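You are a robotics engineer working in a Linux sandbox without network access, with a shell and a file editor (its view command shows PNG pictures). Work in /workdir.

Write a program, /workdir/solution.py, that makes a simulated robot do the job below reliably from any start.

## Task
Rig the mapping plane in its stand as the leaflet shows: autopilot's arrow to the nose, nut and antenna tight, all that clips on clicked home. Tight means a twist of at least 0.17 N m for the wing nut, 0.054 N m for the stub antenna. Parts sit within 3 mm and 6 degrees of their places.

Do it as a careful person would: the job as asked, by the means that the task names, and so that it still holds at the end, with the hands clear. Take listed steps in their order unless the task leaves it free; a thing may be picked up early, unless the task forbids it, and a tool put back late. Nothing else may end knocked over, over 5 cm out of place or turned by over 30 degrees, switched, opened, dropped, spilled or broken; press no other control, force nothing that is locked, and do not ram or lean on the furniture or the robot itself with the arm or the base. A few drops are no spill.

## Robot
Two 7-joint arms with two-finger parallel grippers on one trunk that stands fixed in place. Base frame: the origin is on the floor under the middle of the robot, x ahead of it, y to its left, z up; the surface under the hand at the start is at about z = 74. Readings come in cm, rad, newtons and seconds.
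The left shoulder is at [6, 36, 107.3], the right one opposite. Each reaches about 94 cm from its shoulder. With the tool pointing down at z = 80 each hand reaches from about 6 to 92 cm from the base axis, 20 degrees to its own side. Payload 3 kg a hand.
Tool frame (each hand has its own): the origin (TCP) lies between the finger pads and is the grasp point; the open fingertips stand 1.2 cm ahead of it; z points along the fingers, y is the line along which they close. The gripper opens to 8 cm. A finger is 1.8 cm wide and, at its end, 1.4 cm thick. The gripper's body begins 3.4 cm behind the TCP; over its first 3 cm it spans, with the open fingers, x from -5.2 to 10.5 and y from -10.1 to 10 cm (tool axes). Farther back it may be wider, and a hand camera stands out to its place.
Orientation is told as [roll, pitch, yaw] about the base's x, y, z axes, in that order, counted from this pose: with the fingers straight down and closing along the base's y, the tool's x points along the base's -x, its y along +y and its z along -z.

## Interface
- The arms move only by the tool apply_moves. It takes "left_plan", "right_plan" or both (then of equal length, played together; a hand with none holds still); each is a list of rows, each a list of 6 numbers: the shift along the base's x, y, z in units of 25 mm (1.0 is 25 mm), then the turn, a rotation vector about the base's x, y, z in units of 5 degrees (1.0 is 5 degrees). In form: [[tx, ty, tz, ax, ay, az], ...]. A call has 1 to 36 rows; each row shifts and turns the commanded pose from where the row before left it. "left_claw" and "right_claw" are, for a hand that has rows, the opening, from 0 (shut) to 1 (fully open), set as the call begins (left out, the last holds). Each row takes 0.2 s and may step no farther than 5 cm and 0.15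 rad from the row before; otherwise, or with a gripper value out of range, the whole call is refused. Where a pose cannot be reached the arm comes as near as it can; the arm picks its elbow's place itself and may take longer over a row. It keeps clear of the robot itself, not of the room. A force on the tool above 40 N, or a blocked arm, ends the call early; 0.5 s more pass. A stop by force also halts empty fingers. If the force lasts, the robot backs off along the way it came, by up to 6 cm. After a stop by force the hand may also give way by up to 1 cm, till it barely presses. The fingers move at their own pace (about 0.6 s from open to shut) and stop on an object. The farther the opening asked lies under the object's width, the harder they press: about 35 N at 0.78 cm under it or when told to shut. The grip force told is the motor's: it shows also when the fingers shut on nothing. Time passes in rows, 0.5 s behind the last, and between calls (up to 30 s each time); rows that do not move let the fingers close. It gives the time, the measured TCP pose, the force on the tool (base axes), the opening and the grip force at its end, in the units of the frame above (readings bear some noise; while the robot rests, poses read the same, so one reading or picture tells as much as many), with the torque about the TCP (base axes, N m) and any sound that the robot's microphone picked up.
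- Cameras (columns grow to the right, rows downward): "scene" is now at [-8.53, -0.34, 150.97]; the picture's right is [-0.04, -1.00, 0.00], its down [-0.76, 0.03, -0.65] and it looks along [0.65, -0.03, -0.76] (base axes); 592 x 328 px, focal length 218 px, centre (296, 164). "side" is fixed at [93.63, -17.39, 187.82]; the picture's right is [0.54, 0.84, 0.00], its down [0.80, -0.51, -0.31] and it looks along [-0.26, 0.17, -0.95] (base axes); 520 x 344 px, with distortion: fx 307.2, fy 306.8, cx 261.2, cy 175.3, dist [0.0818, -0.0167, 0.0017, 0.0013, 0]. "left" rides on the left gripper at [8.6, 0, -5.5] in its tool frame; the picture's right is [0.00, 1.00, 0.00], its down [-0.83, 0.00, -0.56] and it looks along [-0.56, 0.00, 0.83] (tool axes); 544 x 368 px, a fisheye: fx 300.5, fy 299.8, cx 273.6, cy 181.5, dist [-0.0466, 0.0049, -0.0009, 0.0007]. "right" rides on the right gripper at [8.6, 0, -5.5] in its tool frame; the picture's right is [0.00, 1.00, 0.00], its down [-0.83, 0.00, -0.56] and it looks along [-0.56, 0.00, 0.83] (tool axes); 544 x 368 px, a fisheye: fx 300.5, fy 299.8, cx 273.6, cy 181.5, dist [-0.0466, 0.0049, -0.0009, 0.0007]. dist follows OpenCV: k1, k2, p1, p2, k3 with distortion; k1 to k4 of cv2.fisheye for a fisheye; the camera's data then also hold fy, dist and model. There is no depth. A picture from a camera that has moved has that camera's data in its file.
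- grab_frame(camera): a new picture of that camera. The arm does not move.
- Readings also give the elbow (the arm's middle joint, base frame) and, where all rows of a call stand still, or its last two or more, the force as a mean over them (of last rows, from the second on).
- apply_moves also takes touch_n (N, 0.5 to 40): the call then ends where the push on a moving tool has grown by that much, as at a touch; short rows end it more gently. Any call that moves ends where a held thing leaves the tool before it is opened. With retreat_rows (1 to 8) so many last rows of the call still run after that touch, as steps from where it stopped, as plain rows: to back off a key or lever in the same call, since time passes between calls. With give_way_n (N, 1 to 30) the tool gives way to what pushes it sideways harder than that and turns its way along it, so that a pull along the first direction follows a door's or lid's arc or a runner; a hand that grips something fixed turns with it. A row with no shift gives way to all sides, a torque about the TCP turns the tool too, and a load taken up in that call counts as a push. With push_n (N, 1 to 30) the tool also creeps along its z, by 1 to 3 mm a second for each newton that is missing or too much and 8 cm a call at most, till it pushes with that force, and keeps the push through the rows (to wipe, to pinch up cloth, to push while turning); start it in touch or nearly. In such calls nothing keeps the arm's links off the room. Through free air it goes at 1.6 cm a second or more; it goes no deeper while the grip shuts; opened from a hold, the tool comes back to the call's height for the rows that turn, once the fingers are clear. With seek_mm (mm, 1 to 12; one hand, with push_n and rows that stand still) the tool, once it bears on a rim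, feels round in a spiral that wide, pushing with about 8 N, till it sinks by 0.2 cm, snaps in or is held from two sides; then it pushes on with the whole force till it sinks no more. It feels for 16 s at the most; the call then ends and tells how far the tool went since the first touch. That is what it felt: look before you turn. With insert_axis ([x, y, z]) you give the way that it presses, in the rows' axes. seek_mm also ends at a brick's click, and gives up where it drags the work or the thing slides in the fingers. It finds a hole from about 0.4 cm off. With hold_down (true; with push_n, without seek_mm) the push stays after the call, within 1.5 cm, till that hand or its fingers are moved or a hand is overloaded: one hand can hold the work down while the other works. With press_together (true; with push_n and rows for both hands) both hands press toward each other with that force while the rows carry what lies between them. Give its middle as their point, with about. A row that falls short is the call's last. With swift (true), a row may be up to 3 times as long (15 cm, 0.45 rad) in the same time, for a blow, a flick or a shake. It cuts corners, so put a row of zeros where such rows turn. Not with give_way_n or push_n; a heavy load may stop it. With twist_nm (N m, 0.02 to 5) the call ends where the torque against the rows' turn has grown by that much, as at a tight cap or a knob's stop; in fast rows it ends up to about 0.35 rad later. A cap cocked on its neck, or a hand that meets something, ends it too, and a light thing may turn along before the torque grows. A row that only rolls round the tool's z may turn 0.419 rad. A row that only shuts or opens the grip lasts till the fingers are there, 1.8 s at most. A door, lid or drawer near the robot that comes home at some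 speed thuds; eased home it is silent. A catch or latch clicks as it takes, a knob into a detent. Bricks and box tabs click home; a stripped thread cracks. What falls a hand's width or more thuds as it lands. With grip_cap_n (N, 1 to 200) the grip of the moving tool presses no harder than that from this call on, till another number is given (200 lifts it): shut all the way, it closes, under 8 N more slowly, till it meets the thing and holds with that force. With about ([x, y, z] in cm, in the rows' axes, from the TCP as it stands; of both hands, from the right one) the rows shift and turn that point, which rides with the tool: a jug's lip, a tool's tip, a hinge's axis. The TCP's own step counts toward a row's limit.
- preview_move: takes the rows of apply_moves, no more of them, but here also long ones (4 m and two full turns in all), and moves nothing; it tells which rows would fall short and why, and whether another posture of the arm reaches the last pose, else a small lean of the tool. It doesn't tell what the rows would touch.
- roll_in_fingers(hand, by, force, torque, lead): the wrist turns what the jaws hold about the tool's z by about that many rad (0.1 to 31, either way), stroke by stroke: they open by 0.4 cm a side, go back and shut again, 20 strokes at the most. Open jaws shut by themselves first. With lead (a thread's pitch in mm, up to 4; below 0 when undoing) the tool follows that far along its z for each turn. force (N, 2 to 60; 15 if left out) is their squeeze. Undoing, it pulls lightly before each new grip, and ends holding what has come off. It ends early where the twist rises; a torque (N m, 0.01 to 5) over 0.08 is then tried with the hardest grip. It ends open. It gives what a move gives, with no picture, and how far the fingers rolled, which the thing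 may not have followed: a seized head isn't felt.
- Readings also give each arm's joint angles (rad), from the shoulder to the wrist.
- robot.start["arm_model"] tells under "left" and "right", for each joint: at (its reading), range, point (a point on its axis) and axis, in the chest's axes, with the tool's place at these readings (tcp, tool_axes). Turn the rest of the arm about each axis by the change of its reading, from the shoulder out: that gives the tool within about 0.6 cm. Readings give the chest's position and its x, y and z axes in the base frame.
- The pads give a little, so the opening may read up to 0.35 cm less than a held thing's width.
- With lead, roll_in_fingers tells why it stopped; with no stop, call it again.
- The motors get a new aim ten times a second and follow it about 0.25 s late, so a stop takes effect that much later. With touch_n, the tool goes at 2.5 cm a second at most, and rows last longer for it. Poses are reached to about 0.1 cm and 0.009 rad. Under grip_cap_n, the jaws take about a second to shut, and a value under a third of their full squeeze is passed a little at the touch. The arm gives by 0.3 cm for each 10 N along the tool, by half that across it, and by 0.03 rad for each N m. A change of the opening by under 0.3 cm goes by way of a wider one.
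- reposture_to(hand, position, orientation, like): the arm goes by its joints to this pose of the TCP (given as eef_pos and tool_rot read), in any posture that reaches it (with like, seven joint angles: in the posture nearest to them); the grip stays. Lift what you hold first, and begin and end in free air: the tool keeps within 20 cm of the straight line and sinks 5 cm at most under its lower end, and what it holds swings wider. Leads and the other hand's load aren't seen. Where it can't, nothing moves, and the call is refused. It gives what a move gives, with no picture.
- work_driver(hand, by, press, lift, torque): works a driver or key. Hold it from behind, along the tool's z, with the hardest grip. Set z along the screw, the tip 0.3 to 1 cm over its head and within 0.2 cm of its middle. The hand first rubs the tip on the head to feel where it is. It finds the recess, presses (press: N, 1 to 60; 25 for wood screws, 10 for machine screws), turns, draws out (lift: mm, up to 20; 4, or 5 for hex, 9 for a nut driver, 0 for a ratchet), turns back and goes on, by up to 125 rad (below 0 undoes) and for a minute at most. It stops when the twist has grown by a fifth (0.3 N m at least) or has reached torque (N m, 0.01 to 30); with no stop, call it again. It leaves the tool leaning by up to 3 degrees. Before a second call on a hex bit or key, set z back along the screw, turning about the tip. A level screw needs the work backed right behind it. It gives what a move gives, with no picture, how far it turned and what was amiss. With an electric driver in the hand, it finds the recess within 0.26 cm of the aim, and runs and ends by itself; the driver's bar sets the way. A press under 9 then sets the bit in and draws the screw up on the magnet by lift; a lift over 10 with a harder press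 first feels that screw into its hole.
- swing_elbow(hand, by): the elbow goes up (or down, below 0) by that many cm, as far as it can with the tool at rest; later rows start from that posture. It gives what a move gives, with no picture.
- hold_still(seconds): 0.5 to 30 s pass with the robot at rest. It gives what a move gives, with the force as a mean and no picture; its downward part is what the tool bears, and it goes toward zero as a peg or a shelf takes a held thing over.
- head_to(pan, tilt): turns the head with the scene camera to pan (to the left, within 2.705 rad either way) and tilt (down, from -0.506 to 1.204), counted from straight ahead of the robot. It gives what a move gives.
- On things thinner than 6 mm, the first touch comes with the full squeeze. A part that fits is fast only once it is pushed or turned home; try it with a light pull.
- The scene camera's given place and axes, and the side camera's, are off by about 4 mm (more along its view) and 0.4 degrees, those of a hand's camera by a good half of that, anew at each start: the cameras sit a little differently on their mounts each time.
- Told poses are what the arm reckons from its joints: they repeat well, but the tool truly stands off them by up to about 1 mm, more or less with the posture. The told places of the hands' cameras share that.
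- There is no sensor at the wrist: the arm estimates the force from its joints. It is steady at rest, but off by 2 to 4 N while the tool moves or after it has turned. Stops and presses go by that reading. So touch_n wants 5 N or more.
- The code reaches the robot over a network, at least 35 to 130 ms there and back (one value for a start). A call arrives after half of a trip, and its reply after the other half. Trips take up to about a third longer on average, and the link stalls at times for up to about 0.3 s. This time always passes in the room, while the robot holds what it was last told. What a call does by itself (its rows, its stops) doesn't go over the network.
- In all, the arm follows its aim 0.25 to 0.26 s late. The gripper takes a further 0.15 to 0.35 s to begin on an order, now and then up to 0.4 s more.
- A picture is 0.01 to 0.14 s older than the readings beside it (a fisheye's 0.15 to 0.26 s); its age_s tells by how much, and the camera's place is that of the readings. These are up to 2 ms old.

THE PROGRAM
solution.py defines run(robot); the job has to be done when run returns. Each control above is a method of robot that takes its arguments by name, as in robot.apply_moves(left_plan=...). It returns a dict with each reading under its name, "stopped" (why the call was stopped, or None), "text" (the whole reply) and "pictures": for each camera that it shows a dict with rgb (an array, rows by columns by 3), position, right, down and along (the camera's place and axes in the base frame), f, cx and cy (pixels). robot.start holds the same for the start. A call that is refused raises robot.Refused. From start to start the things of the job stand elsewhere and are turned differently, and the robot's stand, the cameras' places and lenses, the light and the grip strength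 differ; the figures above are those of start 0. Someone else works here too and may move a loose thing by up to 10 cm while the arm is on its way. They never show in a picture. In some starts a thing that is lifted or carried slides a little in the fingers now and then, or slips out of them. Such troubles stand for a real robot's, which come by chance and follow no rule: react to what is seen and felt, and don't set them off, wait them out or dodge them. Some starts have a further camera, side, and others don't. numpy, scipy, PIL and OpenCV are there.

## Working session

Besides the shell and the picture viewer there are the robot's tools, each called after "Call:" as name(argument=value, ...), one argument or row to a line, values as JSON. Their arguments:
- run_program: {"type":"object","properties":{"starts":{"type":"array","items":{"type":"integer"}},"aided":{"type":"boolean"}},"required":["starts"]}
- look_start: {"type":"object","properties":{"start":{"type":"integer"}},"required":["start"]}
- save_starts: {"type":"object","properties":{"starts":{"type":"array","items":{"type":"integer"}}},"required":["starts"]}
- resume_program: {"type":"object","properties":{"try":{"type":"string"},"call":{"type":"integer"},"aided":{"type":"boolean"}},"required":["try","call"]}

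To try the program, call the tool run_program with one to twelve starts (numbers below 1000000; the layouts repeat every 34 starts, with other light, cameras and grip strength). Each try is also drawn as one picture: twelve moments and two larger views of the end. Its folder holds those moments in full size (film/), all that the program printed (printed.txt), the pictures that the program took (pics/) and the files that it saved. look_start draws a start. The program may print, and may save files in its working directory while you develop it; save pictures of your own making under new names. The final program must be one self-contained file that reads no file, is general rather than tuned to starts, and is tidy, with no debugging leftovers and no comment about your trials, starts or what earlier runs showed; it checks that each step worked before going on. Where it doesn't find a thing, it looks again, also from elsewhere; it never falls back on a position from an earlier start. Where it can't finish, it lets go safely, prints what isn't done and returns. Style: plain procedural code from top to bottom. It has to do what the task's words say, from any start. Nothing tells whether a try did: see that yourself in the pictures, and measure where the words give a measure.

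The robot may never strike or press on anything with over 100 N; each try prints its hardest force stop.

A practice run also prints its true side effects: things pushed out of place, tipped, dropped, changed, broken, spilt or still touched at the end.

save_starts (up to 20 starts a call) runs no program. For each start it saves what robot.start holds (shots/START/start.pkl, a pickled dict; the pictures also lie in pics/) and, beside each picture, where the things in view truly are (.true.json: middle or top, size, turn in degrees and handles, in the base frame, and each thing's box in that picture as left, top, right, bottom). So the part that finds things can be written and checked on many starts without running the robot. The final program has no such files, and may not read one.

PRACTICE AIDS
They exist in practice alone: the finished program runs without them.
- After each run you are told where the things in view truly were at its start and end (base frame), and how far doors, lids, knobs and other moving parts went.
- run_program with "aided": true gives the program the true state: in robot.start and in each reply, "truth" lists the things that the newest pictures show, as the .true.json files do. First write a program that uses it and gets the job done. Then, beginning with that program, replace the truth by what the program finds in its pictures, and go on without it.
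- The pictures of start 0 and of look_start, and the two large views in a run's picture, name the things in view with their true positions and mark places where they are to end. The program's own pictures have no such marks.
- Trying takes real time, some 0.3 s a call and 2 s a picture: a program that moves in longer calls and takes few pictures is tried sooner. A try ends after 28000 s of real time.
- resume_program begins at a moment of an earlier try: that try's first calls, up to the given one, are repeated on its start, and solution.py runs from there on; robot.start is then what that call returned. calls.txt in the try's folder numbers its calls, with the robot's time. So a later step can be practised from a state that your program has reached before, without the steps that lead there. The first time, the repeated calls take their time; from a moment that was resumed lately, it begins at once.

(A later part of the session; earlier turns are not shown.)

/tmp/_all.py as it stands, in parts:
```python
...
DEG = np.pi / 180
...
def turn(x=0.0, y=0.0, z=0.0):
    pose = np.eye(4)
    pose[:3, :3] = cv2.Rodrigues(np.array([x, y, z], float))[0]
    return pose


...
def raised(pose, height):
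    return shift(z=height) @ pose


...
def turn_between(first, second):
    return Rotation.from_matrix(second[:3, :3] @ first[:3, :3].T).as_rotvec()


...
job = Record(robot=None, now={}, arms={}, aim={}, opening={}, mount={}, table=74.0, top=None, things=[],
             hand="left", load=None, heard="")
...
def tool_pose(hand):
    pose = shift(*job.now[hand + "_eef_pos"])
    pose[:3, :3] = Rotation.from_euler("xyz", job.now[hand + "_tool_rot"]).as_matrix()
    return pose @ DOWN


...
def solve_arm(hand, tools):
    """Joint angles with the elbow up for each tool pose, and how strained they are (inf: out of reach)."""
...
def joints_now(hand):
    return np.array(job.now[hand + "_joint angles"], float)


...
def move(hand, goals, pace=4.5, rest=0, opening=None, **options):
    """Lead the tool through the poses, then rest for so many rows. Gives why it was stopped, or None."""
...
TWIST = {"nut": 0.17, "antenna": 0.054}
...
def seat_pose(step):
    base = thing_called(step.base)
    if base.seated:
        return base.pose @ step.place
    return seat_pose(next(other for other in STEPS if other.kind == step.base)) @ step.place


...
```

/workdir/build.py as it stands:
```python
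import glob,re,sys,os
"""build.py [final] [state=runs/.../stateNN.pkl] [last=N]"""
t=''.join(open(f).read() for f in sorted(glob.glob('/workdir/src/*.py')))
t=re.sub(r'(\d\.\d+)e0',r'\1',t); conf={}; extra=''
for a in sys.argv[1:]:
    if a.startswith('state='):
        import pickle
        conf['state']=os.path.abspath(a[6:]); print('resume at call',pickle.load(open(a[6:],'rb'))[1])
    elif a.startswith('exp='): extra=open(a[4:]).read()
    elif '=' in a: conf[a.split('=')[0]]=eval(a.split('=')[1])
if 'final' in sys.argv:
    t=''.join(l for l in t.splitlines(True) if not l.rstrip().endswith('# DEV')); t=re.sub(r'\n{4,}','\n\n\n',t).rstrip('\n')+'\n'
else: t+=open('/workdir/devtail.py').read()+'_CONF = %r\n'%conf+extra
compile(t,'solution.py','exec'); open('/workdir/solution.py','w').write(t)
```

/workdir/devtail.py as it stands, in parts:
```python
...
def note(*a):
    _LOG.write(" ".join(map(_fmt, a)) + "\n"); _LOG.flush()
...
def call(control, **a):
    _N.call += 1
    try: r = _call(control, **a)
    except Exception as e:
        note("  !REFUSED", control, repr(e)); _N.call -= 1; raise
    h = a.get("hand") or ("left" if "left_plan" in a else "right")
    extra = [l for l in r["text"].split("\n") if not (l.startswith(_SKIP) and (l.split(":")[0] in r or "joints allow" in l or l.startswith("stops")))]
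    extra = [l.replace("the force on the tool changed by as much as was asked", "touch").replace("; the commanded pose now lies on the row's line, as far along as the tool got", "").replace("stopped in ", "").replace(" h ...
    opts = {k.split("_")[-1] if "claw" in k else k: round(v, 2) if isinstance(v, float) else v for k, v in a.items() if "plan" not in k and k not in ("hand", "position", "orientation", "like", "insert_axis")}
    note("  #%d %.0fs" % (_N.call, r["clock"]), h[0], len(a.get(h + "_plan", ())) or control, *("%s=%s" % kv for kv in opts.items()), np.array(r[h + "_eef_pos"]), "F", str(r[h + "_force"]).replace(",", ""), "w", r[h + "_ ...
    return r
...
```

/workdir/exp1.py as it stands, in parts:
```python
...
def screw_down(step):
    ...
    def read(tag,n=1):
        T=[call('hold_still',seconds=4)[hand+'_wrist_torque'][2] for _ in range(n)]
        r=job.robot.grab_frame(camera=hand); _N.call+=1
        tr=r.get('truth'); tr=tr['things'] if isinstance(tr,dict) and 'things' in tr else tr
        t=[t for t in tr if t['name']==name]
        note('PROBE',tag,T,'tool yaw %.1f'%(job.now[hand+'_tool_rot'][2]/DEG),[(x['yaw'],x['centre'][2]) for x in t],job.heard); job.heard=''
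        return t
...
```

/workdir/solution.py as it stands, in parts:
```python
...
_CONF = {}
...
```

```bash
cd /workdir; for s in 0 34 25; do echo "--- $s"; grep -E "roll_in|CRASH|TROUBLE|Error" runs/009_start$s/log.txt | cut -c1-220; grep PROBE runs/009_start$s/log.txt | sed 's/PROBE //; s/tool yaw//; s/[()]//g' | paste -sd';'; done; grep -A32 "PROBE open" runs/009_start0/log.txt | cut -c1-300 | head -32
```

```text
--- 0
  #34 111s l roll_in_fingers by=31 force=20 torque=0.08 lead=0.8 [68.27 9.97 88.19] F [3.1 2.6 2.5] w 1.77 T 0.46 | fingers rolled: 19.164 strokes: 8 stopped: the twist at the wrist rose to the torque asked for
open 0.53 0.57 0.47 0.51  -170.1 55.00 85.80 ;shut 0.43 0.46 0.49  -170.1 55.00 85.80 ;undo 0.52  -166.0 59.00 85.80 ;undo 0.44  -161.9 63.00 85.80 ;undo 0.46  -157.9 67.00 85.80 ;undo 0.40  -153.9 71.00 85.80 ;undo 0.45  -150.0 75.00 85.80 ;undo 0.40  -146.1 79.00 85.80 ;do 0.35  -148.9 76.00 85.80 ;do 0.56  -151.7 73.00 85.80 ;do 0.39  -154.9 70.00 85.80 ;do 0.45  -158.0 67.00 85.80 ;do 0.39  -160.9 64.00 85.80 ;do 0.36  -163.6 61.00 85.80 ;do 0.33  -166.7 58.00 85.80 ;do 0.50  -169.7 55.00 85.80 ;do 0.36  -172.7 52.00 85.80 ;do 0.38  -175.7 49.00 85.80 ;do 0.55  -178.6 49.00 85.80 ;do 0.41  178.3 49.00 85.80 ;do 0.55  175.5 49.00 85.80 ;do 0.53  172.2 49.00 85.80 ;do 0.50  169.4 49.00 85.80 ;do 0.53  166.2 48.00 85.80 ;do 0.61  163.1 49.00 85.80 ;do 0.51  160.2 49.00 85.80 ;do 0.46  157.3 49.00 85.80 ;do 0.37  154.3 49.00 85.80 ;do 0.50  151.4 49.00 85.80 ;do 0.50  148.2 49.00 85.80 ;do 0.44  145.1 49.00 85.80 ;do 0.47  142.2 49.00 85.80 ;more 0.56  134.3 49.00 85.80 ;more 0.41  126.5 49.00 85.80 ;more 0.39  118.3 49.00 85.80 ;more 0.44  110.2 49.00 85.80 ;more 0.46  102.2 48.00 85.80 ;more 0.40  94.0 48.00 85.80 ;more 0.38  92.5 48.00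 85.80 ;more 0.41  92.5 48.00 85.80 ;more 0.36  92.5 48.00 85.80 ;more 0.38  92.5 48.00 85.80 ;more 0.38  92.5 48.00 85.80 ;more 0.35  92.5 48.00 85.80 
--- 34
  #34 107s l roll_in_fingers by=31 force=20 torque=0.08 lead=0.8 [68.27 9.98 88.09] F [-0.7 -1.2 0.0] w 1.79 T -0.20 | fingers rolled: 17.279 strokes: 7
  #35 130s l roll_in_fingers by=31 force=20 torque=0.08 lead=0.8 [68.25 10.07 88.14] F [-1.3 -0.8 0.1] w 1.79 T -0.19 | fingers rolled: 1.518 strokes: 3 stopped: the twist at the wrist rose to the torque asked for
open -0.06 -0.21 -0.24 -0.20  -96.8 23.00 85.80 ;shut -0.15 -0.19 -0.11  -96.8 23.00 85.80 ;undo -0.20  -93.1 27.00 85.80 ;undo -0.23  -89.2 31.00 85.80 ;undo -0.11  -85.1 35.00 85.80 ;undo -0.08  -81.1 39.00 85.80 ;undo -0.19  -77.1 43.00 85.80 ;undo -0.26  -73.0 47.00 85.80 ;do -0.18  -76.0 44.00 85.80 ;do -0.19  -79.0 41.00 85.80 ;do -0.12  -81.8 38.00 85.80 ;do -0.16  -84.8 35.00 85.80 ;do 0.00  -87.9 32.00 85.80 ;do -0.18  -90.9 29.00 85.80 ;do -0.09  -93.8 26.00 85.80 ;do -0.16  -96.7 23.00 85.80 ;do -0.05  -100.1 20.00 85.80 ;do -0.02  -102.9 17.00 85.80 ;do -0.26  -105.8 15.00 85.80 ;do -0.15  -108.7 15.00 85.80 ;do -0.07  -112.0 15.00 85.80 ;do -0.15  -115.0 15.00 85.80 ;do 0.04  -117.6 15.00 85.80 ;do 0.00  -120.7 15.00 85.80 ;do 0.00  -123.5 15.00 85.80 ;do -0.05  -126.8 15.00 85.80 ;do -0.07  -129.7 15.00 85.80 ;do -0.13  -132.7 15.00 85.80 ;do -0.07  -135.6 15.00 85.80 ;do -0.10  -138.8 15.00 85.80 ;do 0.04  -141.6 15.00 85.80 ;do -0.11  -144.8 15.00 85.80 ;more -0.10  -152.9 15.00 85.80 ;more 0.14  -160.8 15.00 85.80 ;more 0.02  -169.0 15.00 85.80 ;more 0.03  -176.7 15.00 85.80 ;more -0.05  175.2 15.00 85.80 ;more -0.05  167.2 15.00 85.80 ;more -0.08  159.2 15.00 85.80 ;more 0.01  151.2 15.00 85.80 ;more -0.10  143.1 15.00 85.80 ;more 0.02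  135.4 15.00 85.80 ;more 0.11  127.2 15.00 85.80 ;more -0.15  119.2 15.00 85.80 
--- 25
  #109 231s l roll_in_fingers by=31 force=20 torque=0.24 lead=0.8 [60.49 -5.07 86.40] F [-4.1 1.6 -1.7] w 3.78 T 0.25 | fingers rolled: 18.85 strokes: 7
  #110 291s l roll_in_fingers by=31 force=20 torque=0.24 lead=0.8 [60.58 -4.94 86.26] F [-1.3 1.3 -1.4] w 3.78 T 0.22 | fingers rolled: 15.708 strokes: 6
  #111 323s l roll_in_fingers by=31 force=20 torque=0.24 lead=0.8 [60.53 -4.97 86.20] F [-1.7 2.8 -0.4] w 3.78 T 0.08 | fingers rolled: 3.211 strokes: 4 stopped: the twist at the wrist rose to the torque asked for
open 0.04 0.05 0.06 0.10  -106.3 88.00 85.30 ;shut 0.30 0.32 0.28  -106.3 88.00 85.30 ;undo 0.12  -102.6 92.00 85.30 ;undo 0.24  -98.4 96.00 85.30 ;undo 0.19  -94.4 100.00 85.30 ;undo 0.08  -90.8 103.00 85.30 ;undo 0.11  -86.5 108.00 85.30 ;undo 0.04  -82.7 111.00 85.30 ;do 0.30  -85.4 109.00 85.30 ;do 0.10  -88.3 106.00 85.30 ;do 0.22  -91.2 103.00 85.30 ;do 0.11  -94.5 100.00 85.30 ;do 0.15  -97.3 98.00 85.30 ;do 0.12  -100.4 95.00 85.30 ;do 0.19  -103.3 92.00 85.30 ;do 0.52  -106.4 90.00 85.30 ;do 0.30  -109.2 87.00 85.30 ;do 0.51  -112.4 85.00 85.30 ;do 0.40  -115.3 82.00 85.30 ;do 0.46  -118.2 81.00 85.30 ;do 0.44  -121.4 81.00 85.30 ;do 0.59  -124.4 81.00 85.30 ;do 0.41  -127.2 81.00 85.30 ;do 0.35  -130.4 80.00 85.30 ;do 0.48  -133.3 80.00 85.30 ;do 0.38  -136.3 80.00 85.30 ;do 0.38  -139.3 80.00 85.30 ;do 0.39  -142.4 80.00 85.30 ;do 0.44  -145.5 80.00 85.30 ;do 0.68  -148.4 79.00 85.30 ;do 0.50  -151.3 79.00 85.30 ;do 0.54  -154.2 79.00 85.30 ;more 0.49  -162.4 79.00 85.30 ;more 0.43  -170.4 79.00 85.30 ;more 0.33  -178.2 78.00 85.30 ;more 0.29  173.9 78.00 85.30 ;more 0.46  165.5 78.00 85.30 ;more 0.53  157.6 78.00 85.30 ;more 0.52  149.9 78.00 85.30 ;more 0.39  141.9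 78.00 85.30 ;more 0.27  133.5 78.00 85.30 ;more 0.36  125.4 78.00 85.30 ;more 0.35  117.8 78.00 85.30 ;more 0.18  109.7 77.00 85.30 
PROBE open (0.53 0.57 0.47 0.51) tool yaw -170.1 ((55.00 85.80)) 
({'name': 'stub antenna', 'centre': [68.3, 10.0, 85.8], 'size': [1.7, 1.7, 6.0], 'yaw': 55.0, 'tilt': 0, 'foot_top_z': [82.8, 88.8]})
clock: 129.2
left_eef_pos: [68.27, 9.97, 88.19]
left_tool_rot: [-0.009, -0.007, -2.969]
left_force: [4.2, 1.3, 2.6]
left_mean force: [4.42, 1.53, 2.15]
left_wrist_torque: [-0.3, 0.15, 0.51]
left_gripper_width: 1.77
left_grip_force: 0.0
left_joint angles: [-0.082, 0.698, 0.564, 1.676, -0.456, 0.911, -2.306]
left_elbow: [31.92, 33.7, 127.0]
right_eef_pos: [37.02, -49.96, 111.95]
right_tool_rot: [0.0, 0.005, 1.227]
right_force: [0.8, -0.8, -1.2]
right_mean force: [0.84, -0.87, -1.26]
right_wrist_torque: [-0.01, 0.24, 0.09]
right_gripper_width: 3.0
right_grip_force: 0.1
right_joint angles: [-0.028, -0.735, -0.326, 2.576, -0.23, 1.279, -1.433]
right_elbow: [-9.42, -38.19, 135.99]
chest position: [0.01, 0.01, 107.3]
chest axes: [[1.0, 0.0, 0.0], [0.0, 1.0, 0.0], [0.0, 0.0, 1.0]]
head pan, tilt: [-0.042, 0.86]
  #40 131s l 6 [68.34 10.00 86.52] F [3.0 -0.3 5.8] w 1.77 T 0.38
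  #41 132s l 3 claw=0.0 [68.34 10.00 86.52] F [2.1 0.0 5.7] w 1.14 T 0.40
  #42 137s r hold_still seconds=4 [37.02 -49.96 111.95] F [1.5 -1.0 -1.1] w 3.00 T 0.04
  #43 142s r hold_still seconds=4 [37.02 -49.96 111.95] F [1.4 -1.0 -1.2] w 3.00 T 0.06
  #44 146s r hold_still seconds=4 [37.02 -49.96 111.95] F [1.4 -1.2 -1.4] w 3.00 T 0.04
PROBE shut (0.43 0.46 0.49) tool yaw -170.1 ((55.00 85.80)) 
  #46 147s l 1 [68.34 10.00 86.52] F [3.1 2.3 3.3] w 1.14 T 0.47
  #47 151s r hold_still seconds=4 [37.02 -49.96 111.95] F [1.3 -0.8 -1.5] w 3.00 T 0.02
```

```bash
cd /workdir; python - <<'E'
t=open('devtail.py').read()
t=t.replace('''"T", r[h + "_wrist_torque"][2],''','''"G%.0f" % r[h + "_grip_force"],''')
t=t.replace('''("left" if "left_plan" in a else "right")''','''("left" if "left_plan" in a else "right" if "right_plan" in a else job.hand)''')
open('devtail.py','w').write(t)
E
cat > exp1.py <<'E'
_CONF['steps']=[17] if _START%34==0 else [5,6,7,8]
def would_be_shut_in(part, number): return part.kind=='nut' and number==5 and part.moves==0
def screw_down(step):
    hand=job.hand
    name={'nut':'wing nut','antenna':'stub antenna'}[step.kind]
    def read(tag,n=1):
        r=job.robot.grab_frame(camera=hand); _N.call+=1
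        tr=r.get('truth'); tr=tr['things'] if isinstance(tr,dict) and 'things' in tr else tr
        t=[t for t in tr if t['name']==name]
        note('PROBE',tag,'G%.0f'%job.now[hand+'_grip_force'],*['%d'%x['yaw'] for x in t],job.heard); job.heard=''
    start=job.aim[hand]
    for _ in range(4):
        reply = call("roll_in_fingers", hand=hand, by=31, force=15, torque=TWIST[step.kind] * 1.15, lead=0.8)
        job.aim[hand]=tool_pose(hand)
        if reply["stopped"]: break
    read('rolled')
    def at(floor,yaw):
        t=start@turn(z=yaw); t[2,3]=seat_pose(step)[2,3]+floor+1.2; return t
    j=joints_now(hand)[6]; now=turn_between(start,job.aim[hand])@start[:3,2]
    ys=np.linspace(-1.5,1.5,7)+now; ys=ys[np.argmin(np.abs(solve_arm(hand,[at(2,y) for y in ys])[0][:,6]))]
    floor=2.6 if step.kind=='antenna' else 0.3
    move(hand,[at(floor,ys)],pace=0.4,rest=1)
    move(hand,[],rest=3,opening=0)
    move(hand,[job.aim[hand]@turn(z=-30*DEG)]); read('undone')
    for cap in (3,6,10,15,20,25,30,200):
        move(hand,[],rest=2,opening=3.3); move(hand,[at(floor,ys-20*DEG)])
        move(hand,[],rest=8,opening=0,grip_cap_n=cap)
        move(hand,[job.aim[hand]@turn(z=k*3*DEG) for k in range(1,13)]); read('cap%d'%cap)
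    if step.kind=='antenna':
        move(hand,[],rest=2,opening=3.0); move(hand,[at(1.45,ys-20*DEG)],pace=.3); 
        move(hand,[at(0.5,ys-20*DEG)],pace=.1,touch_n=6);  move(hand,[raised(job.aim[hand],.1)])
        move(hand,[],rest=3,opening=0); move(hand,[job.aim[hand]@turn(z=k*3*DEG) for k in range(1,20)]); read('collar w%.2f'%job.now[hand+'_gripper_width'])
        move(hand,[],rest=2,opening=3.0); move(hand,[at(floor,ys)],pace=.3)
    for i in range(2):
        call("roll_in_fingers", hand=hand, by=2, force=60, torque=2, lead=0.8); job.aim[hand]=tool_pose(hand); read('hardroll')
E
python build.py exp=exp1.py
```

```text
(no output)
```

Call:
run_program(
  starts=[68,102,136,59,93],
  aided=true,
)

```text
start 68: the program ran to its end; ended at 247 s after 97 calls; force stops 0; side effects: none; picture: runs/010_start68/film.png
truly, at the start (base frame, cm): plane battery middle [50.7, 21.4, 75.7], turned -116.0 degrees; mapping camera middle [47.4, 30.7, 75.7], turned -39.0 degrees; autopilot middle [38.3, 31.4, 75.6], turned 179.0 degrees; red-banded wing middle [55.5, -41.6, 75.9], turned -161.0 degrees; wing servo middle [63.1, 43.6, 75.4], turned 111.0 degrees; green-banded wing middle [71.9, 51.0, 76.2], turned -1.0 degrees; wing servo middle [70.4, 32.8, 75.4], turned -147.0 degrees; wing clamp middle [81.4, 44.7, 74.4], turned -145.0 degrees; tailplane middle [87.2, -25.7, 74.4], turned 38.0 degrees; bay hatch middle [72.7, 22.4, 75.6], turned -95.0 degrees; gps puck middle [41.9, 36.6, 74.7], turned 3.0 degrees; wing nut middle [77.0, 30.3, 74.8], turned -60.0 degrees; tail fin middle [52.3, -2.6, 78.1], turned -97.0 degrees; stub antenna middle [52.4, 1.4, 77.0], turned 23.0 degrees; motor pod middle [40.0, -2.9, 75.7], turned 35.0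 degrees; motor pod middle [45.7, -18.5, 75.7], turned -140.0 degrees
truly, at the end (base frame, cm): plane battery middle [50.7, 21.4, 75.7], turned -116.0 degrees; mapping camera middle [47.4, 30.7, 75.7], turned -39.0 degrees; autopilot middle [38.3, 31.4, 75.6], turned 179.0 degrees; red-banded wing middle [55.5, -41.6, 75.9], turned -161.0 degrees; wing servo middle [63.1, 43.6, 75.4], turned 111.0 degrees; green-banded wing middle [71.9, 51.0, 76.2], turned -1.0 degrees; wing servo middle [70.4, 32.8, 75.4], turned -147.0 degrees; wing clamp middle [81.4, 44.7, 74.4], turned -145.0 degrees; tailplane middle [87.2, -25.7, 74.4], turned 38.0 degrees; bay hatch middle [72.7, 22.4, 75.6], turned -95.0 degrees; gps puck middle [41.9, 36.6, 74.7], turned 3.0 degrees; wing nut middle [77.0, 30.3, 74.8], turned -60.0 degrees; tail fin middle [52.3, -2.6, 78.1], turned -97.0 degrees; stub antenna middle [68.3, 10.0, 85.8], turned 22.0 degrees; motor pod middle [40.0, -2.9, 75.7], turned 35.0 degrees; motor pod middle [45.7, -18.5, 75.7], turned -140.0 degrees

start 102: the program ran to its end; ended at 266 s after 98 calls; force stops 0; side effects: none; picture: runs/010_start102/film.png
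truly, at the start (base frame, cm): plane battery middle [50.7, 21.3, 75.7], turned -116.0 degrees; mapping camera middle [47.4, 30.6, 75.7], turned -39.0 degrees; autopilot middle [38.3, 31.4, 75.6], turned 179.0 degrees; red-banded wing middle [55.5, -41.6, 75.9], turned -162.0 degrees; wing servo middle [63.1, 43.6, 75.4], turned 111.0 degrees; green-banded wing middle [71.9, 51.0, 76.2], turned -1.0 degrees; wing servo middle [70.4, 32.7, 75.4], turned -147.0 degrees; wing clamp middle [81.4, 44.6, 74.4], turned -145.0 degrees; tailplane middle [87.2, -25.7, 74.4], turned 38.0 degrees; bay hatch middle [72.7, 22.3, 75.6], turned -95.0 degrees; gps puck middle [42.0, 36.6, 74.7], turned 3.0 degrees; wing nut middle [77.0, 30.2, 74.8], turned -60.0 degrees; tail fin middle [52.3, -2.6, 78.1], turned -97.0 degrees; stub antenna middle [52.4, 1.3, 77.0], turned 23.0 degrees; motor pod middle [40.0, -2.9, 75.7], turned 35.0 degrees; motor pod middle [45.7, -18.6, 75.7], turned -140.0 degrees
truly, at the end (base frame, cm): plane battery middle [50.7, 21.3, 75.7], turned -116.0 degrees; mapping camera middle [47.4, 30.6, 75.7], turned -39.0 degrees; autopilot middle [38.3, 31.4, 75.6], turned 179.0 degrees; red-banded wing middle [55.5, -41.6, 75.9], turned -162.0 degrees; wing servo middle [63.1, 43.6, 75.4], turned 111.0 degrees; green-banded wing middle [71.9, 51.0, 76.2], turned -1.0 degrees; wing servo middle [70.4, 32.7, 75.4], turned -147.0 degrees; wing clamp middle [81.4, 44.6, 74.4], turned -145.0 degrees; tailplane middle [87.2, -25.7, 74.4], turned 38.0 degrees; bay hatch middle [72.7, 22.3, 75.6], turned -95.0 degrees; gps puck middle [42.0, 36.6, 74.7], turned 3.0 degrees; wing nut middle [77.0, 30.2, 74.8], turned -60.0 degrees; tail fin middle [52.3,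 -2.6, 78.1], turned -97.0 degrees; stub antenna middle [68.3, 10.0, 85.8], turned 46.0 degrees; motor pod middle [40.0, -2.9, 75.7], turned 35.0 degrees; motor pod middle [45.7, -18.6, 75.7], turned -140.0 degrees

start 136: the program ran to its end; ended at 276 s after 97 calls; force stops 0; side effects: none; picture: runs/010_start136/film.png
truly, at the start (base frame, cm): plane battery middle [50.7, 21.4, 75.7], turned -116.0 degrees; mapping camera middle [47.4, 30.7, 75.7], turned -39.0 degrees; autopilot middle [38.3, 31.4, 75.6], turned 179.0 degrees; red-banded wing middle [55.5, -41.6, 75.9], turned -161.0 degrees; wing servo middle [63.1, 43.6, 75.4], turned 111.0 degrees; green-banded wing middle [71.9, 51.0, 76.2], turned -1.0 degrees; wing servo middle [70.4, 32.8, 75.4], turned -147.0 degrees; wing clamp middle [81.4, 44.7, 74.4], turned -145.0 degrees; tailplane middle [87.2, -25.7, 74.4], turned 38.0 degrees; bay hatch middle [72.7, 22.4, 75.6], turned -95.0 degrees; gps puck middle [41.9, 36.6, 74.7], turned 3.0 degrees; wing nut middle [77.0, 30.3, 74.8], turned -60.0 degrees; tail fin middle [52.3, -2.6, 78.1], turned -97.0 degrees; stub antenna middle [52.4, 1.4, 77.0], turned 23.0 degrees; motor pod middle [40.0, -2.9, 75.7], turned 35.0 degrees; motor pod middle [45.7, -18.5, 75.7], turned -140.0 degrees
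truly, at the end (base frame, cm): plane battery middle [50.7, 21.4, 75.7], turned -116.0 degrees; mapping camera middle [47.4, 30.7, 75.7], turned -39.0 degrees; autopilot middle [38.3, 31.4, 75.6], turned 179.0 degrees; red-banded wing middle [55.5, -41.6, 75.9], turned -161.0 degrees; wing servo middle [63.1, 43.6, 75.4], turned 111.0 degrees; green-banded wing middle [71.9, 51.0, 76.2], turned -1.0 degrees; wing servo middle [70.4, 32.8, 75.4], turned -147.0 degrees; wing clamp middle [81.4, 44.7, 74.4], turned -145.0 degrees; tailplane middle [87.2, -25.7, 74.4], turned 38.0 degrees; bay hatch middle [72.7, 22.4, 75.6], turned -95.0 degrees; gps puck middle [41.9, 36.6, 74.7], turned 3.0 degrees; wing nut middle [77.0, 30.3, 74.8], turned -60.0 degrees; tail fin middle [52.3, -2.6, 78.1], turned -97.0 degrees; stub antenna middle [68.3, 10.0, 85.8], turned 48.0 degrees; motor pod middle [40.0, -2.9, 75.7], turned 35.0 degrees; motor pod middle [45.7, -18.5, 75.7], turned -140.0 degrees

start 59: the program ran to its end; ended at 451 s after 167 calls; force stops 0; side effects: none; picture: runs/010_start59/film.png
truly, at the start (base frame, cm): plane battery middle [53.9, 9.0, 75.7], turned 103.0 degrees; mapping camera middle [66.8, 30.0, 75.7], turned -47.0 degrees; autopilot middle [43.0, 4.8, 75.6], turned -10.0 degrees; red-banded wing middle [48.9, -55.6, 76.4], turned -17.0 degrees; wing servo middle [44.9, 11.2, 75.4], turned -169.0 degrees; green-banded wing middle [45.6, 43.0, 76.4], turned -24.0 degrees; wing servo middle [53.0, 17.6, 75.4], turned 130.0 degrees; wing clamp middle [52.6, 24.1, 74.4], turned -97.0 degrees; tailplane middle [80.4, -41.4, 74.4], turned 159.0 degrees; bay hatch middle [79.7, 27.2, 75.6], turned 133.0 degrees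; gps puck middle [69.2, 9.7, 74.7], turned 164.0 degrees; wing nut middle [70.1, 2.9, 74.7], turned 77.0 degrees; tail fin middle [60.2, -38.9, 78.1], turned 111.0 degrees; stub antenna middle [63.1, -31.5, 77.0], turned 17.0 degrees; motor pod middle [46.3, -16.2, 75.7], turned 159.0 degrees; motor pod middle [45.8, -33.8, 75.7], turned 36.0 degrees
truly, at the end (base frame, cm): plane battery middle [53.9, 9.0, 75.7], turned 103.0 degrees; mapping camera middle [66.8, 30.0, 75.7], turned -47.0 degrees; autopilot middle [43.0, 4.8, 75.6], turned -10.0 degrees; red-banded wing middle [60.5, -19.3, 83.7], turned -90.0 degrees; wing servo middle [44.9, 11.2, 75.4], turned -169.0 degrees; green-banded wing middle [60.6, 9.2, 83.7], turned -91.0 degrees; wing servo middle [53.0, 17.6, 75.4], turned 130.0 degrees; wing clamp middle [60.5, -5.0, 84.2], turned -90.0 degrees; tailplane middle [80.4, -41.4, 74.4], turned 159.0 degrees; bay hatch middle [79.7, 27.2, 75.6], turned 133.0 degrees; gps puck middle [69.2, 9.7, 74.7], turned 164.0 degrees; wing nut middle [60.5, -5.0, 85.3], turned -37.0 degrees; tail fin middle [60.2, -38.9, 78.1], turned 111.0 degrees; stub antenna middle [63.1, -31.5, 77.0], turned 17.0 degrees; motor pod middle [46.3, -16.2, 75.7], turned 159.0 degrees; motor pod middle [45.8, -33.8, 75.7], turned 36.0 degrees

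start 93: the program ran to its end; ended at 479 s after 166 calls; force stops 0; side effects: none; picture: runs/010_start93/film.png
truly, at the start (base frame, cm): plane battery middle [53.9, 9.0, 75.7], turned 103.0 degrees; mapping camera middle [66.8, 30.0, 75.7], turned -47.0 degrees; autopilot middle [43.0, 4.8, 75.6], turned -10.0 degrees; red-banded wing middle [48.9, -55.6, 76.4], turned -17.0 degrees; wing servo middle [44.9, 11.2, 75.4], turned -169.0 degrees; green-banded wing middle [45.6, 43.0, 76.4], turned -24.0 degrees; wing servo middle [53.0, 17.6, 75.4], turned 130.0 degrees; wing clamp middle [52.6, 24.1, 74.4], turned -97.0 degrees; tailplane middle [80.4, -41.4, 74.4], turned 159.0 degrees; bay hatch middle [79.7, 27.2, 75.6], turned 133.0 degrees; gps puck middle [69.2, 9.7, 74.7], turned 164.0 degrees; wing nut middle [70.1, 2.9, 74.7], turned 77.0 degrees; tail fin middle [60.2, -38.9, 78.1], turned 111.0 degrees; stub antenna middle [63.1, -31.5, 77.0], turned 17.0 degrees; motor pod middle [46.3, -16.2, 75.7], turned 159.0 degrees; motor pod middle [45.8, -33.8, 75.7], turned 36.0 degrees
truly, at the end (base frame, cm): plane battery middle [53.9, 9.0, 75.7], turned 103.0 degrees; mapping camera middle [66.8, 30.0, 75.7], turned -47.0 degrees; autopilot middle [43.0, 4.8, 75.6], turned -10.0 degrees; red-banded wing middle [60.6, -19.2, 83.7], turned -89.0 degrees; wing servo middle [44.9, 11.2, 75.4], turned -169.0 degrees; green-banded wing middle [60.5, 9.2, 83.7], turned -90.0 degrees; wing servo middle [53.0, 17.6, 75.4], turned 130.0 degrees; wing clamp middle [60.5, -5.0, 84.2], turned -90.0 degrees; tailplane middle [80.4, -41.4, 74.4], turned 159.0 degrees; bay hatch middle [79.7, 27.2, 75.6], turned 133.0 degrees; gps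 puck middle [69.2, 9.7, 74.7], turned 164.0 degrees; wing nut middle [60.5, -5.0, 85.3], turned 27.0 degrees; tail fin middle [60.2, -38.9, 78.1], turned 111.0 degrees; stub antenna middle [63.1, -31.5, 77.0], turned 17.0 degrees; motor pod middle [46.3, -16.2, 75.7], turned 159.0 degrees; motor pod middle [45.8, -33.8, 75.7], turned 36.0 degrees
```

```bash
cd /workdir; for s in 68 102 136 59 93; do echo "--- $s"; grep -E "roll_in|CRASH|TROUBLE|Error" runs/010_start$s/log.txt | cut -c1-250; grep PROBE runs/010_start$s/log.txt | sed 's/PROBE //; s/tool yaw//; s/[()]//g' | paste -sd';'; done
```

```text
--- 68
  #34 102s l roll_in_fingers by=31 force=15 torque=0.06 lead=0.8 [68.26 10.01 88.27] F [-1.5 -0.2 -1.4] w 1.78 G0 | fingers rolled: 18.5 strokes: 7
  #35 122s l roll_in_fingers by=31 force=15 torque=0.06 lead=0.8 [68.25 9.99 88.34] F [1.1 1.3 -0.9] w 1.76 G0 | fingers rolled: 0.035 strokes: 2 stopped: the twist at the wrist rose to the torque asked for
  #90 224s l roll_in_fingers by=2 force=60 torque=2 lead=0.8 [68.36 9.96 86.49] F [-6.5 -1.4 -4.5] w 1.91 G0 | fingers rolled: 2.007 strokes: 2
  #92 239s l roll_in_fingers by=2 force=60 torque=2 lead=0.8 [68.25 9.94 86.50] F [-6.6 -0.9 -4.9] w 1.91 G0 | fingers rolled: 2.007 strokes: 3
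rolled G0 35 ;undone G36 65 ;cap3 G5 41 ;cap6 G13 29 ;cap10 G12 28 ;cap15 G14 23 ;cap20 G23 22 ;cap25 G21 22 ;cap30 G28 22 ;cap200 G36 22 ;collar w1.15 G36 22 ;hardroll G0 22 ;hardroll G0 22 
--- 102
  #35 111s l roll_in_fingers by=31 force=15 torque=0.06 lead=0.8 [68.22 9.96 88.22] F [-0.1 -0.3 -1.0] w 1.82 G0 | fingers rolled: 17.802 strokes: 7
  #36 134s l roll_in_fingers by=31 force=15 torque=0.06 lead=0.8 [68.24 9.93 88.29] F [0.4 -0.2 -2.6] w 1.78 G0 | fingers rolled: 1.117 strokes: 3 stopped: the twist at the wrist rose to the torque asked for
  #91 242s l roll_in_fingers by=2 force=60 torque=2 lead=0.8 [68.27 9.97 86.59] F [-6.0 -0.7 0.3] w 1.95 G0 | fingers rolled: 2.007 strokes: 2
  #93 257s l roll_in_fingers by=2 force=60 torque=2 lead=0.8 [68.25 10.06 86.63] F [-4.0 -0.4 -0.9] w 1.95 G0 | fingers rolled: 2.007 strokes: 2
rolled G0 60 ;undone G32 90 ;cap3 G4 68 ;cap6 G6 62 ;cap10 G11 56 ;cap15 G13 52 ;cap20 G20 46 ;cap25 G24 46 ;cap30 G32 46 ;cap200 G32 46 ;collar w1.16 G32 46 ;hardroll G0 46 ;hardroll G0 46 
--- 136
  #34 116s l roll_in_fingers by=31 force=15 torque=0.06 lead=0.8 [68.19 10.02 88.10] F [2.1 0.3 1.2] w 1.74 G0 | fingers rolled: 13.09 strokes: 11
  #35 152s l roll_in_fingers by=31 force=15 torque=0.06 lead=0.8 [68.24 10.10 88.12] F [-0.6 -0.4 -0.2] w 1.81 G0 | fingers rolled: 5.76 strokes: 5 stopped: the twist at the wrist rose to the torque asked for
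  #90 252s l roll_in_fingers by=2 force=60 torque=2 lead=0.8 [68.27 10.07 86.48] F [4.8 3.0 0.3] w 1.95 G0 | fingers rolled: 2.007 strokes: 2
  #92 268s l roll_in_fingers by=2 force=60 torque=2 lead=0.8 [68.26 10.06 86.50] F [4.5 2.3 0.6] w 1.95 G0 | fingers rolled: 2.007 strokes: 3
rolled G0 62 ;undone G30 91 ;cap3 G4 71 ;cap6 G10 58 ;cap10 G10 57 ;cap15 G14 54 ;cap20 G18 48 ;cap25 G24 48 ;cap30 G30 48 ;cap200 G30 48 ;collar w1.18 G30 48 ;hardroll G0 48 ;hardroll G0 48 
--- 59
  #111 228s l roll_in_fingers by=31 force=15 torque=0.2 lead=0.8 [60.51 -5.00 86.42] F [0.0 1.9 -1.4] w 3.88 G0 | fingers rolled: 16.93 strokes: 6
  #112 293s l roll_in_fingers by=31 force=15 torque=0.2 lead=0.8 [60.55 -4.95 86.35] F [1.1 1.6 -2.1] w 3.84 G0 | fingers rolled: 15.708 strokes: 6
  #113 333s l roll_in_fingers by=31 force=15 torque=0.2 lead=0.8 [60.51 -4.99 86.39] F [1.1 0.5 -0.8] w 3.81 G0 | fingers rolled: 5.934 strokes: 4 stopped: the twist at the wrist rose to the torque asked for
  #159 418s l roll_in_fingers by=2 force=60 torque=2 lead=0.8 [60.54 -4.98 86.16] F [1.6 0.3 -1.8] w 3.75 G0 | fingers rolled: 2.007 strokes: 2
  #161 441s l roll_in_fingers by=2 force=60 torque=2 lead=0.8 [60.50 -4.95 86.21] F [1.9 0.5 -0.5] w 3.75 G0 | fingers rolled: 2.007 strokes: 2
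rolled G0 9 ;undone G44 39 ;cap3 G3 38 ;cap6 G6 33 ;cap10 G11 16 ;cap15 G15 7 ;cap20 G21 -9 ;cap25 G22 -11 ;cap30 G26 -14 ;cap200 G44 -35 ;hardroll G0 -37 ;hardroll G0 -37 
--- 93
  #110 228s l roll_in_fingers by=31 force=15 torque=0.2 lead=0.8 [60.44 -5.01 86.43] F [1.1 -0.7 1.1] w 3.85 G0 | fingers rolled: 17.802 strokes: 7
  #111 291s l roll_in_fingers by=31 force=15 torque=0.2 lead=0.8 [60.43 -4.98 86.31] F [0.0 1.8 1.0] w 3.85 G0 | fingers rolled: 15.708 strokes: 6
  #112 367s l roll_in_fingers by=31 force=15 torque=0.2 lead=0.8 [60.46 -5.05 86.27] F [0.5 1.5 -1.1] w 3.79 G0 | fingers rolled: 11.327 strokes: 8 stopped: the twist at the wrist rose to the torque asked for
  #158 452s l roll_in_fingers by=2 force=60 torque=2 lead=0.8 [60.34 -5.06 86.06] F [-1.0 -2.4 0.5] w 3.76 G0 | fingers rolled: 2.007 strokes: 2
  #160 468s l roll_in_fingers by=2 force=60 torque=2 lead=0.8 [60.50 -5.00 86.18] F [2.1 -0.5 0.0] w 3.78 G0 | fingers rolled: 2.007 strokes: 2
rolled G0 46 ;undone G27 65 ;cap3 G4 65 ;cap6 G8 64 ;cap10 G10 64 ;cap15 G15 50 ;cap20 G15 48 ;cap25 G27 30 ;cap30 G27 29 ;cap200 G27 29 ;hardroll G0 28 ;hardroll G0 27 
```

```bash
cd /workdir; f(){ grep -B$3 -m1 "TROUBLE $2" runs/008_start$1/log.txt | cut -c1-150; echo; }; f 7 "the clamp" 8; f 7 "the tailplane" 8; f 25 "the antenna" 7; f 25 "the fingers" 8; f 4 "the fingers" 9; grep -B8 -A18 "in hand fin wide .-0.25" runs/008_start1/log.txt | cut -c1-150; cat ov.py
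```

```text
pick clamp left cost 3.39 [0.00 0.00 1.02] tilt 16.00 to [65.58 -4.95 83.79]
  #301 504s r 18 [36.95 -50.04 112.09] F [-1.1 -0.2 -2.4] w 2.96 T 0.17
  #302 509s l 17 claw=0.93 [76.61 16.30 87.39] F [-0.8 -1.5 -1.1] w 7.39 T -0.33
  view 87
refit clamp [0.04 0.05 0.07] [-0.03 0.01 -0.03] 0.77
  #304 511s l 6 [76.59 16.35 77.96] F [0.0 -0.7 -1.2] w 7.39 T -0.31
  view 88
refit clamp [-0.01 0.02 -0.03] [-0.03 0.01 0.02] 0.31
TROUBLE the clamp is not where it was

pick tailplane right cost -1.59 [0.00 0.00 1.00] tilt 16.01 to [80.00 -44.00 74.00]
  #562 1148s l 18 [36.98 49.89 111.97] F [1.3 0.9 -2.7] w 1.25 T -0.14
  #563 1153s r 18 claw=0.88 [88.68 -33.63 87.63] F [0.2 -0.3 0.4] w 6.96 T -0.13
  view 160
refit tailplane [0.18 -0.08 0.07] [-0.00 -0.01 -0.51] 0.96
  #565 1155s r 6 [88.85 -33.72 78.19] F [1.6 -0.3 1.4] w 6.96 T -0.31
  view 161
refit tailplane [-0.01 -0.02 0.04] [-0.03 0.04 0.03] 0.01
TROUBLE the tailplane is not where it was

  #181 290s l 18 [36.92 50.00 112.08] F [3.0 -2.1 0.5] w 3.01 T -0.42
  #182 293s r 15 claw=0.39 [63.05 -31.32 91.23] F [-1.6 0.7 0.6] w 3.09 T -0.23
  view 56
refit antenna [0.02 -0.02 0.00] [-0.00 0.00 0.02] 0.59
  #184 295s r 6 [63.09 -31.41 81.93] F [-0.1 -1.7 -1.6] w 3.09 T -0.11
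  view 57
refit antenna [0.00 -0.00 0.00] [-0.00 0.00 0.02] 0.00
TROUBLE the antenna is not where it was

pick hatch left cost 0.17 [0.00 0.00 1.55] tilt 0.53 to [48.39 -5.05 80.26]
  #77 121s l 32 claw=0.95 [79.86 26.89 87.88] F [5.1 -4.6 5.0] w 7.64 T -1.29
  view 28
refit hatch [0.13 -0.02 0.03] [-0.04 0.07 -0.15] 0.88
  #79 123s l 6 [80.03 26.86 79.28] F [5.9 -5.2 4.0] w 7.64 T -1.20
  view 29
refit hatch [-0.01 0.03 -0.01] [-0.07 0.21 -0.02] 0.84
  #81 125s l 8 touch_n=10 [80.01 26.87 75.83] F [1.4 3.1 1.1] w 7.64 T -0.21
TROUBLE the fingers did not get around the hatch

pick hatch left cost 0.30 [0.00 0.00 1.55] tilt 0.97 to [48.50 0.10 80.17]
  #79 122s r 18 [37.21 -50.10 111.98] F [-1.1 3.2 2.3] w 3.72 T 0.14
  #80 127s l 18 claw=0.95 [78.25 16.97 87.90] F [-0.2 -1.7 -2.2] w 7.63 T -0.03
  view 28
refit hatch [-0.01 0.06 0.04] [0.27 0.02 -0.09] 0.75
  #82 129s l 6 [78.32 17.05 79.38] F [0.5 -0.7 -0.4] w 7.63 T 0.03
  view 29
refit hatch [-0.00 0.01 -0.00] [0.05 0.12 -0.01] 0.78
  #84 130s l 8 touch_n=10 [78.39 17.03 77.98] F [-0.2 1.3 -1.8] w 7.63 T -0.18 | row 5 (left): touch
TROUBLE the fingers did not get around the hatch

  #208 346s r 6 [62.11 -34.78 83.98] F [0.0 -2.7 3.8] w 1.11 T 0.13
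  view 59
refit fin [-0.04 0.00 -0.01] [0.00 -0.08 -0.13] 0.66
  #210 348s r 7 touch_n=10 [62.09 -34.81 81.28] F [0.3 -0.6 0.4] w 1.11 T -0.02
  #211 350s r 2 claw=0.0 [62.08 -34.82 81.27] F [-0.3 -0.3 0.2] w 0.57 T -0.14
  #212 351s r 3 [62.07 -34.78 84.30] F [-0.3 0.3 -1.0] w 0.48 T -0.03
  #213 354s r 14 [80.39 -54.89 91.40] F [1.2 -2.2 0.9] w 0.48 T -0.12
  view 60
in hand fin wide [-0.25 -0.04 1.65] tight [-0.01 -0.02 0.41] [-0.08 -1.70 -0.41] 0.73 SLID
  #215 356s r 3 [80.55 -54.96 85.88] F [0.7 -3.8 1.1] w 0.48 T -0.01
  #216 358s r 9 touch_n=8 [80.64 -54.96 83.17] F [1.0 2.1 0.5] w 0.48 T -0.05 | row 9 (right): touch
  #217 360s r 2 claw=0.17 [80.54 -54.96 83.17] F [1.1 1.9 0.6] w 1.38 T 0.07
  #218 361s r 5 [80.53 -55.00 90.19] F [0.4 2.0 0.4] w 1.38 T 0.00
  view 61
refit fin [-0.08 -0.25 -0.02] [-0.11 0.09 0.83] 0.78
pick antenna right cost -1.96 [0.00 0.00 4.95] tilt 16.00 to [50.00 -44.00 74.00]
  #220 367s r 14 claw=0.39 [65.51 -14.47 91.52] F [-0.2 1.7 0.7] w 3.09 T -0.04
  view 62
refit antenna [-0.13 0.03 -0.01] [-0.05 0.00 0.13] 0.79
  #222 369s r 6 [65.42 -14.42 82.20] F [-0.4 1.5 0.8] w 3.09 T 0.05
  view 63
refit antenna [-0.00 -0.00 -0.05] [-0.12 0.01 0.38] 0.85
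  #224 371s r 7 touch_n=10 [65.43 -14.38 79.48] F [-0.5 1.5 -0.6] w 3.09 T -0.13
  #225 373s r 2 claw=0.0 [65.44 -14.39 79.48] F [-0.2 1.3 -0.5] w 0.93 T -0.12
  #226 374s r 3 [65.42 -14.41 82.39] F [0.1 0.0 -1.2] w 0.93 T -0.14
  #227 377s r 14 [49.98 -44.05 89.78] F [-0.6 1.5 -1.4] w 0.93 T -0.08
  view 64
"""ov.py run view[:kind[,kind]] ... : draw things as known at that view (refitted if kind ends in +)"""
from dev import *
ims=[]; size=540
for a in sys.argv[1:]:
    if '_start' in a: V=runviews(a); continue
    if a[0]=='s': size=int(a[1:]); continue
    n,_,ks=a.partition(':'); v=V[int(n)]; items=[]
    for k in filter(None,ks.split(',')):
        for i,(kk,p) in enumerate(v.things):
            if p is not None and (kk.startswith(k.rstrip('+')) or k=='all'):
                o=[t for j,t in enumerate(v.things) if j!=i and t[1] is not None]
                if k[-1]=='+': p=fit_pose([v],kk,p,[.3,.3,.05,.004,.004,.02],o)
                items.append((kk,p))
    im=overlay(v,items,size,[t for t in v.things if t[1] is not None and t[0] not in [k for k,_ in items]],box=(0,0,544,368)); cv2.putText(im,n,(25,20),0,.6,(255,255,0),2); ims.append(im)
stack(ims,W=1640)
```

```bash
cd /workdir; python ov.py 008_start7 88:clamp 161:tailplane 008_start25 57:antenna 008_start4 29:hatch,fuselage,stand 28:hatch,fuselage,stand 008_start1 60
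```

```text
(no output)
```

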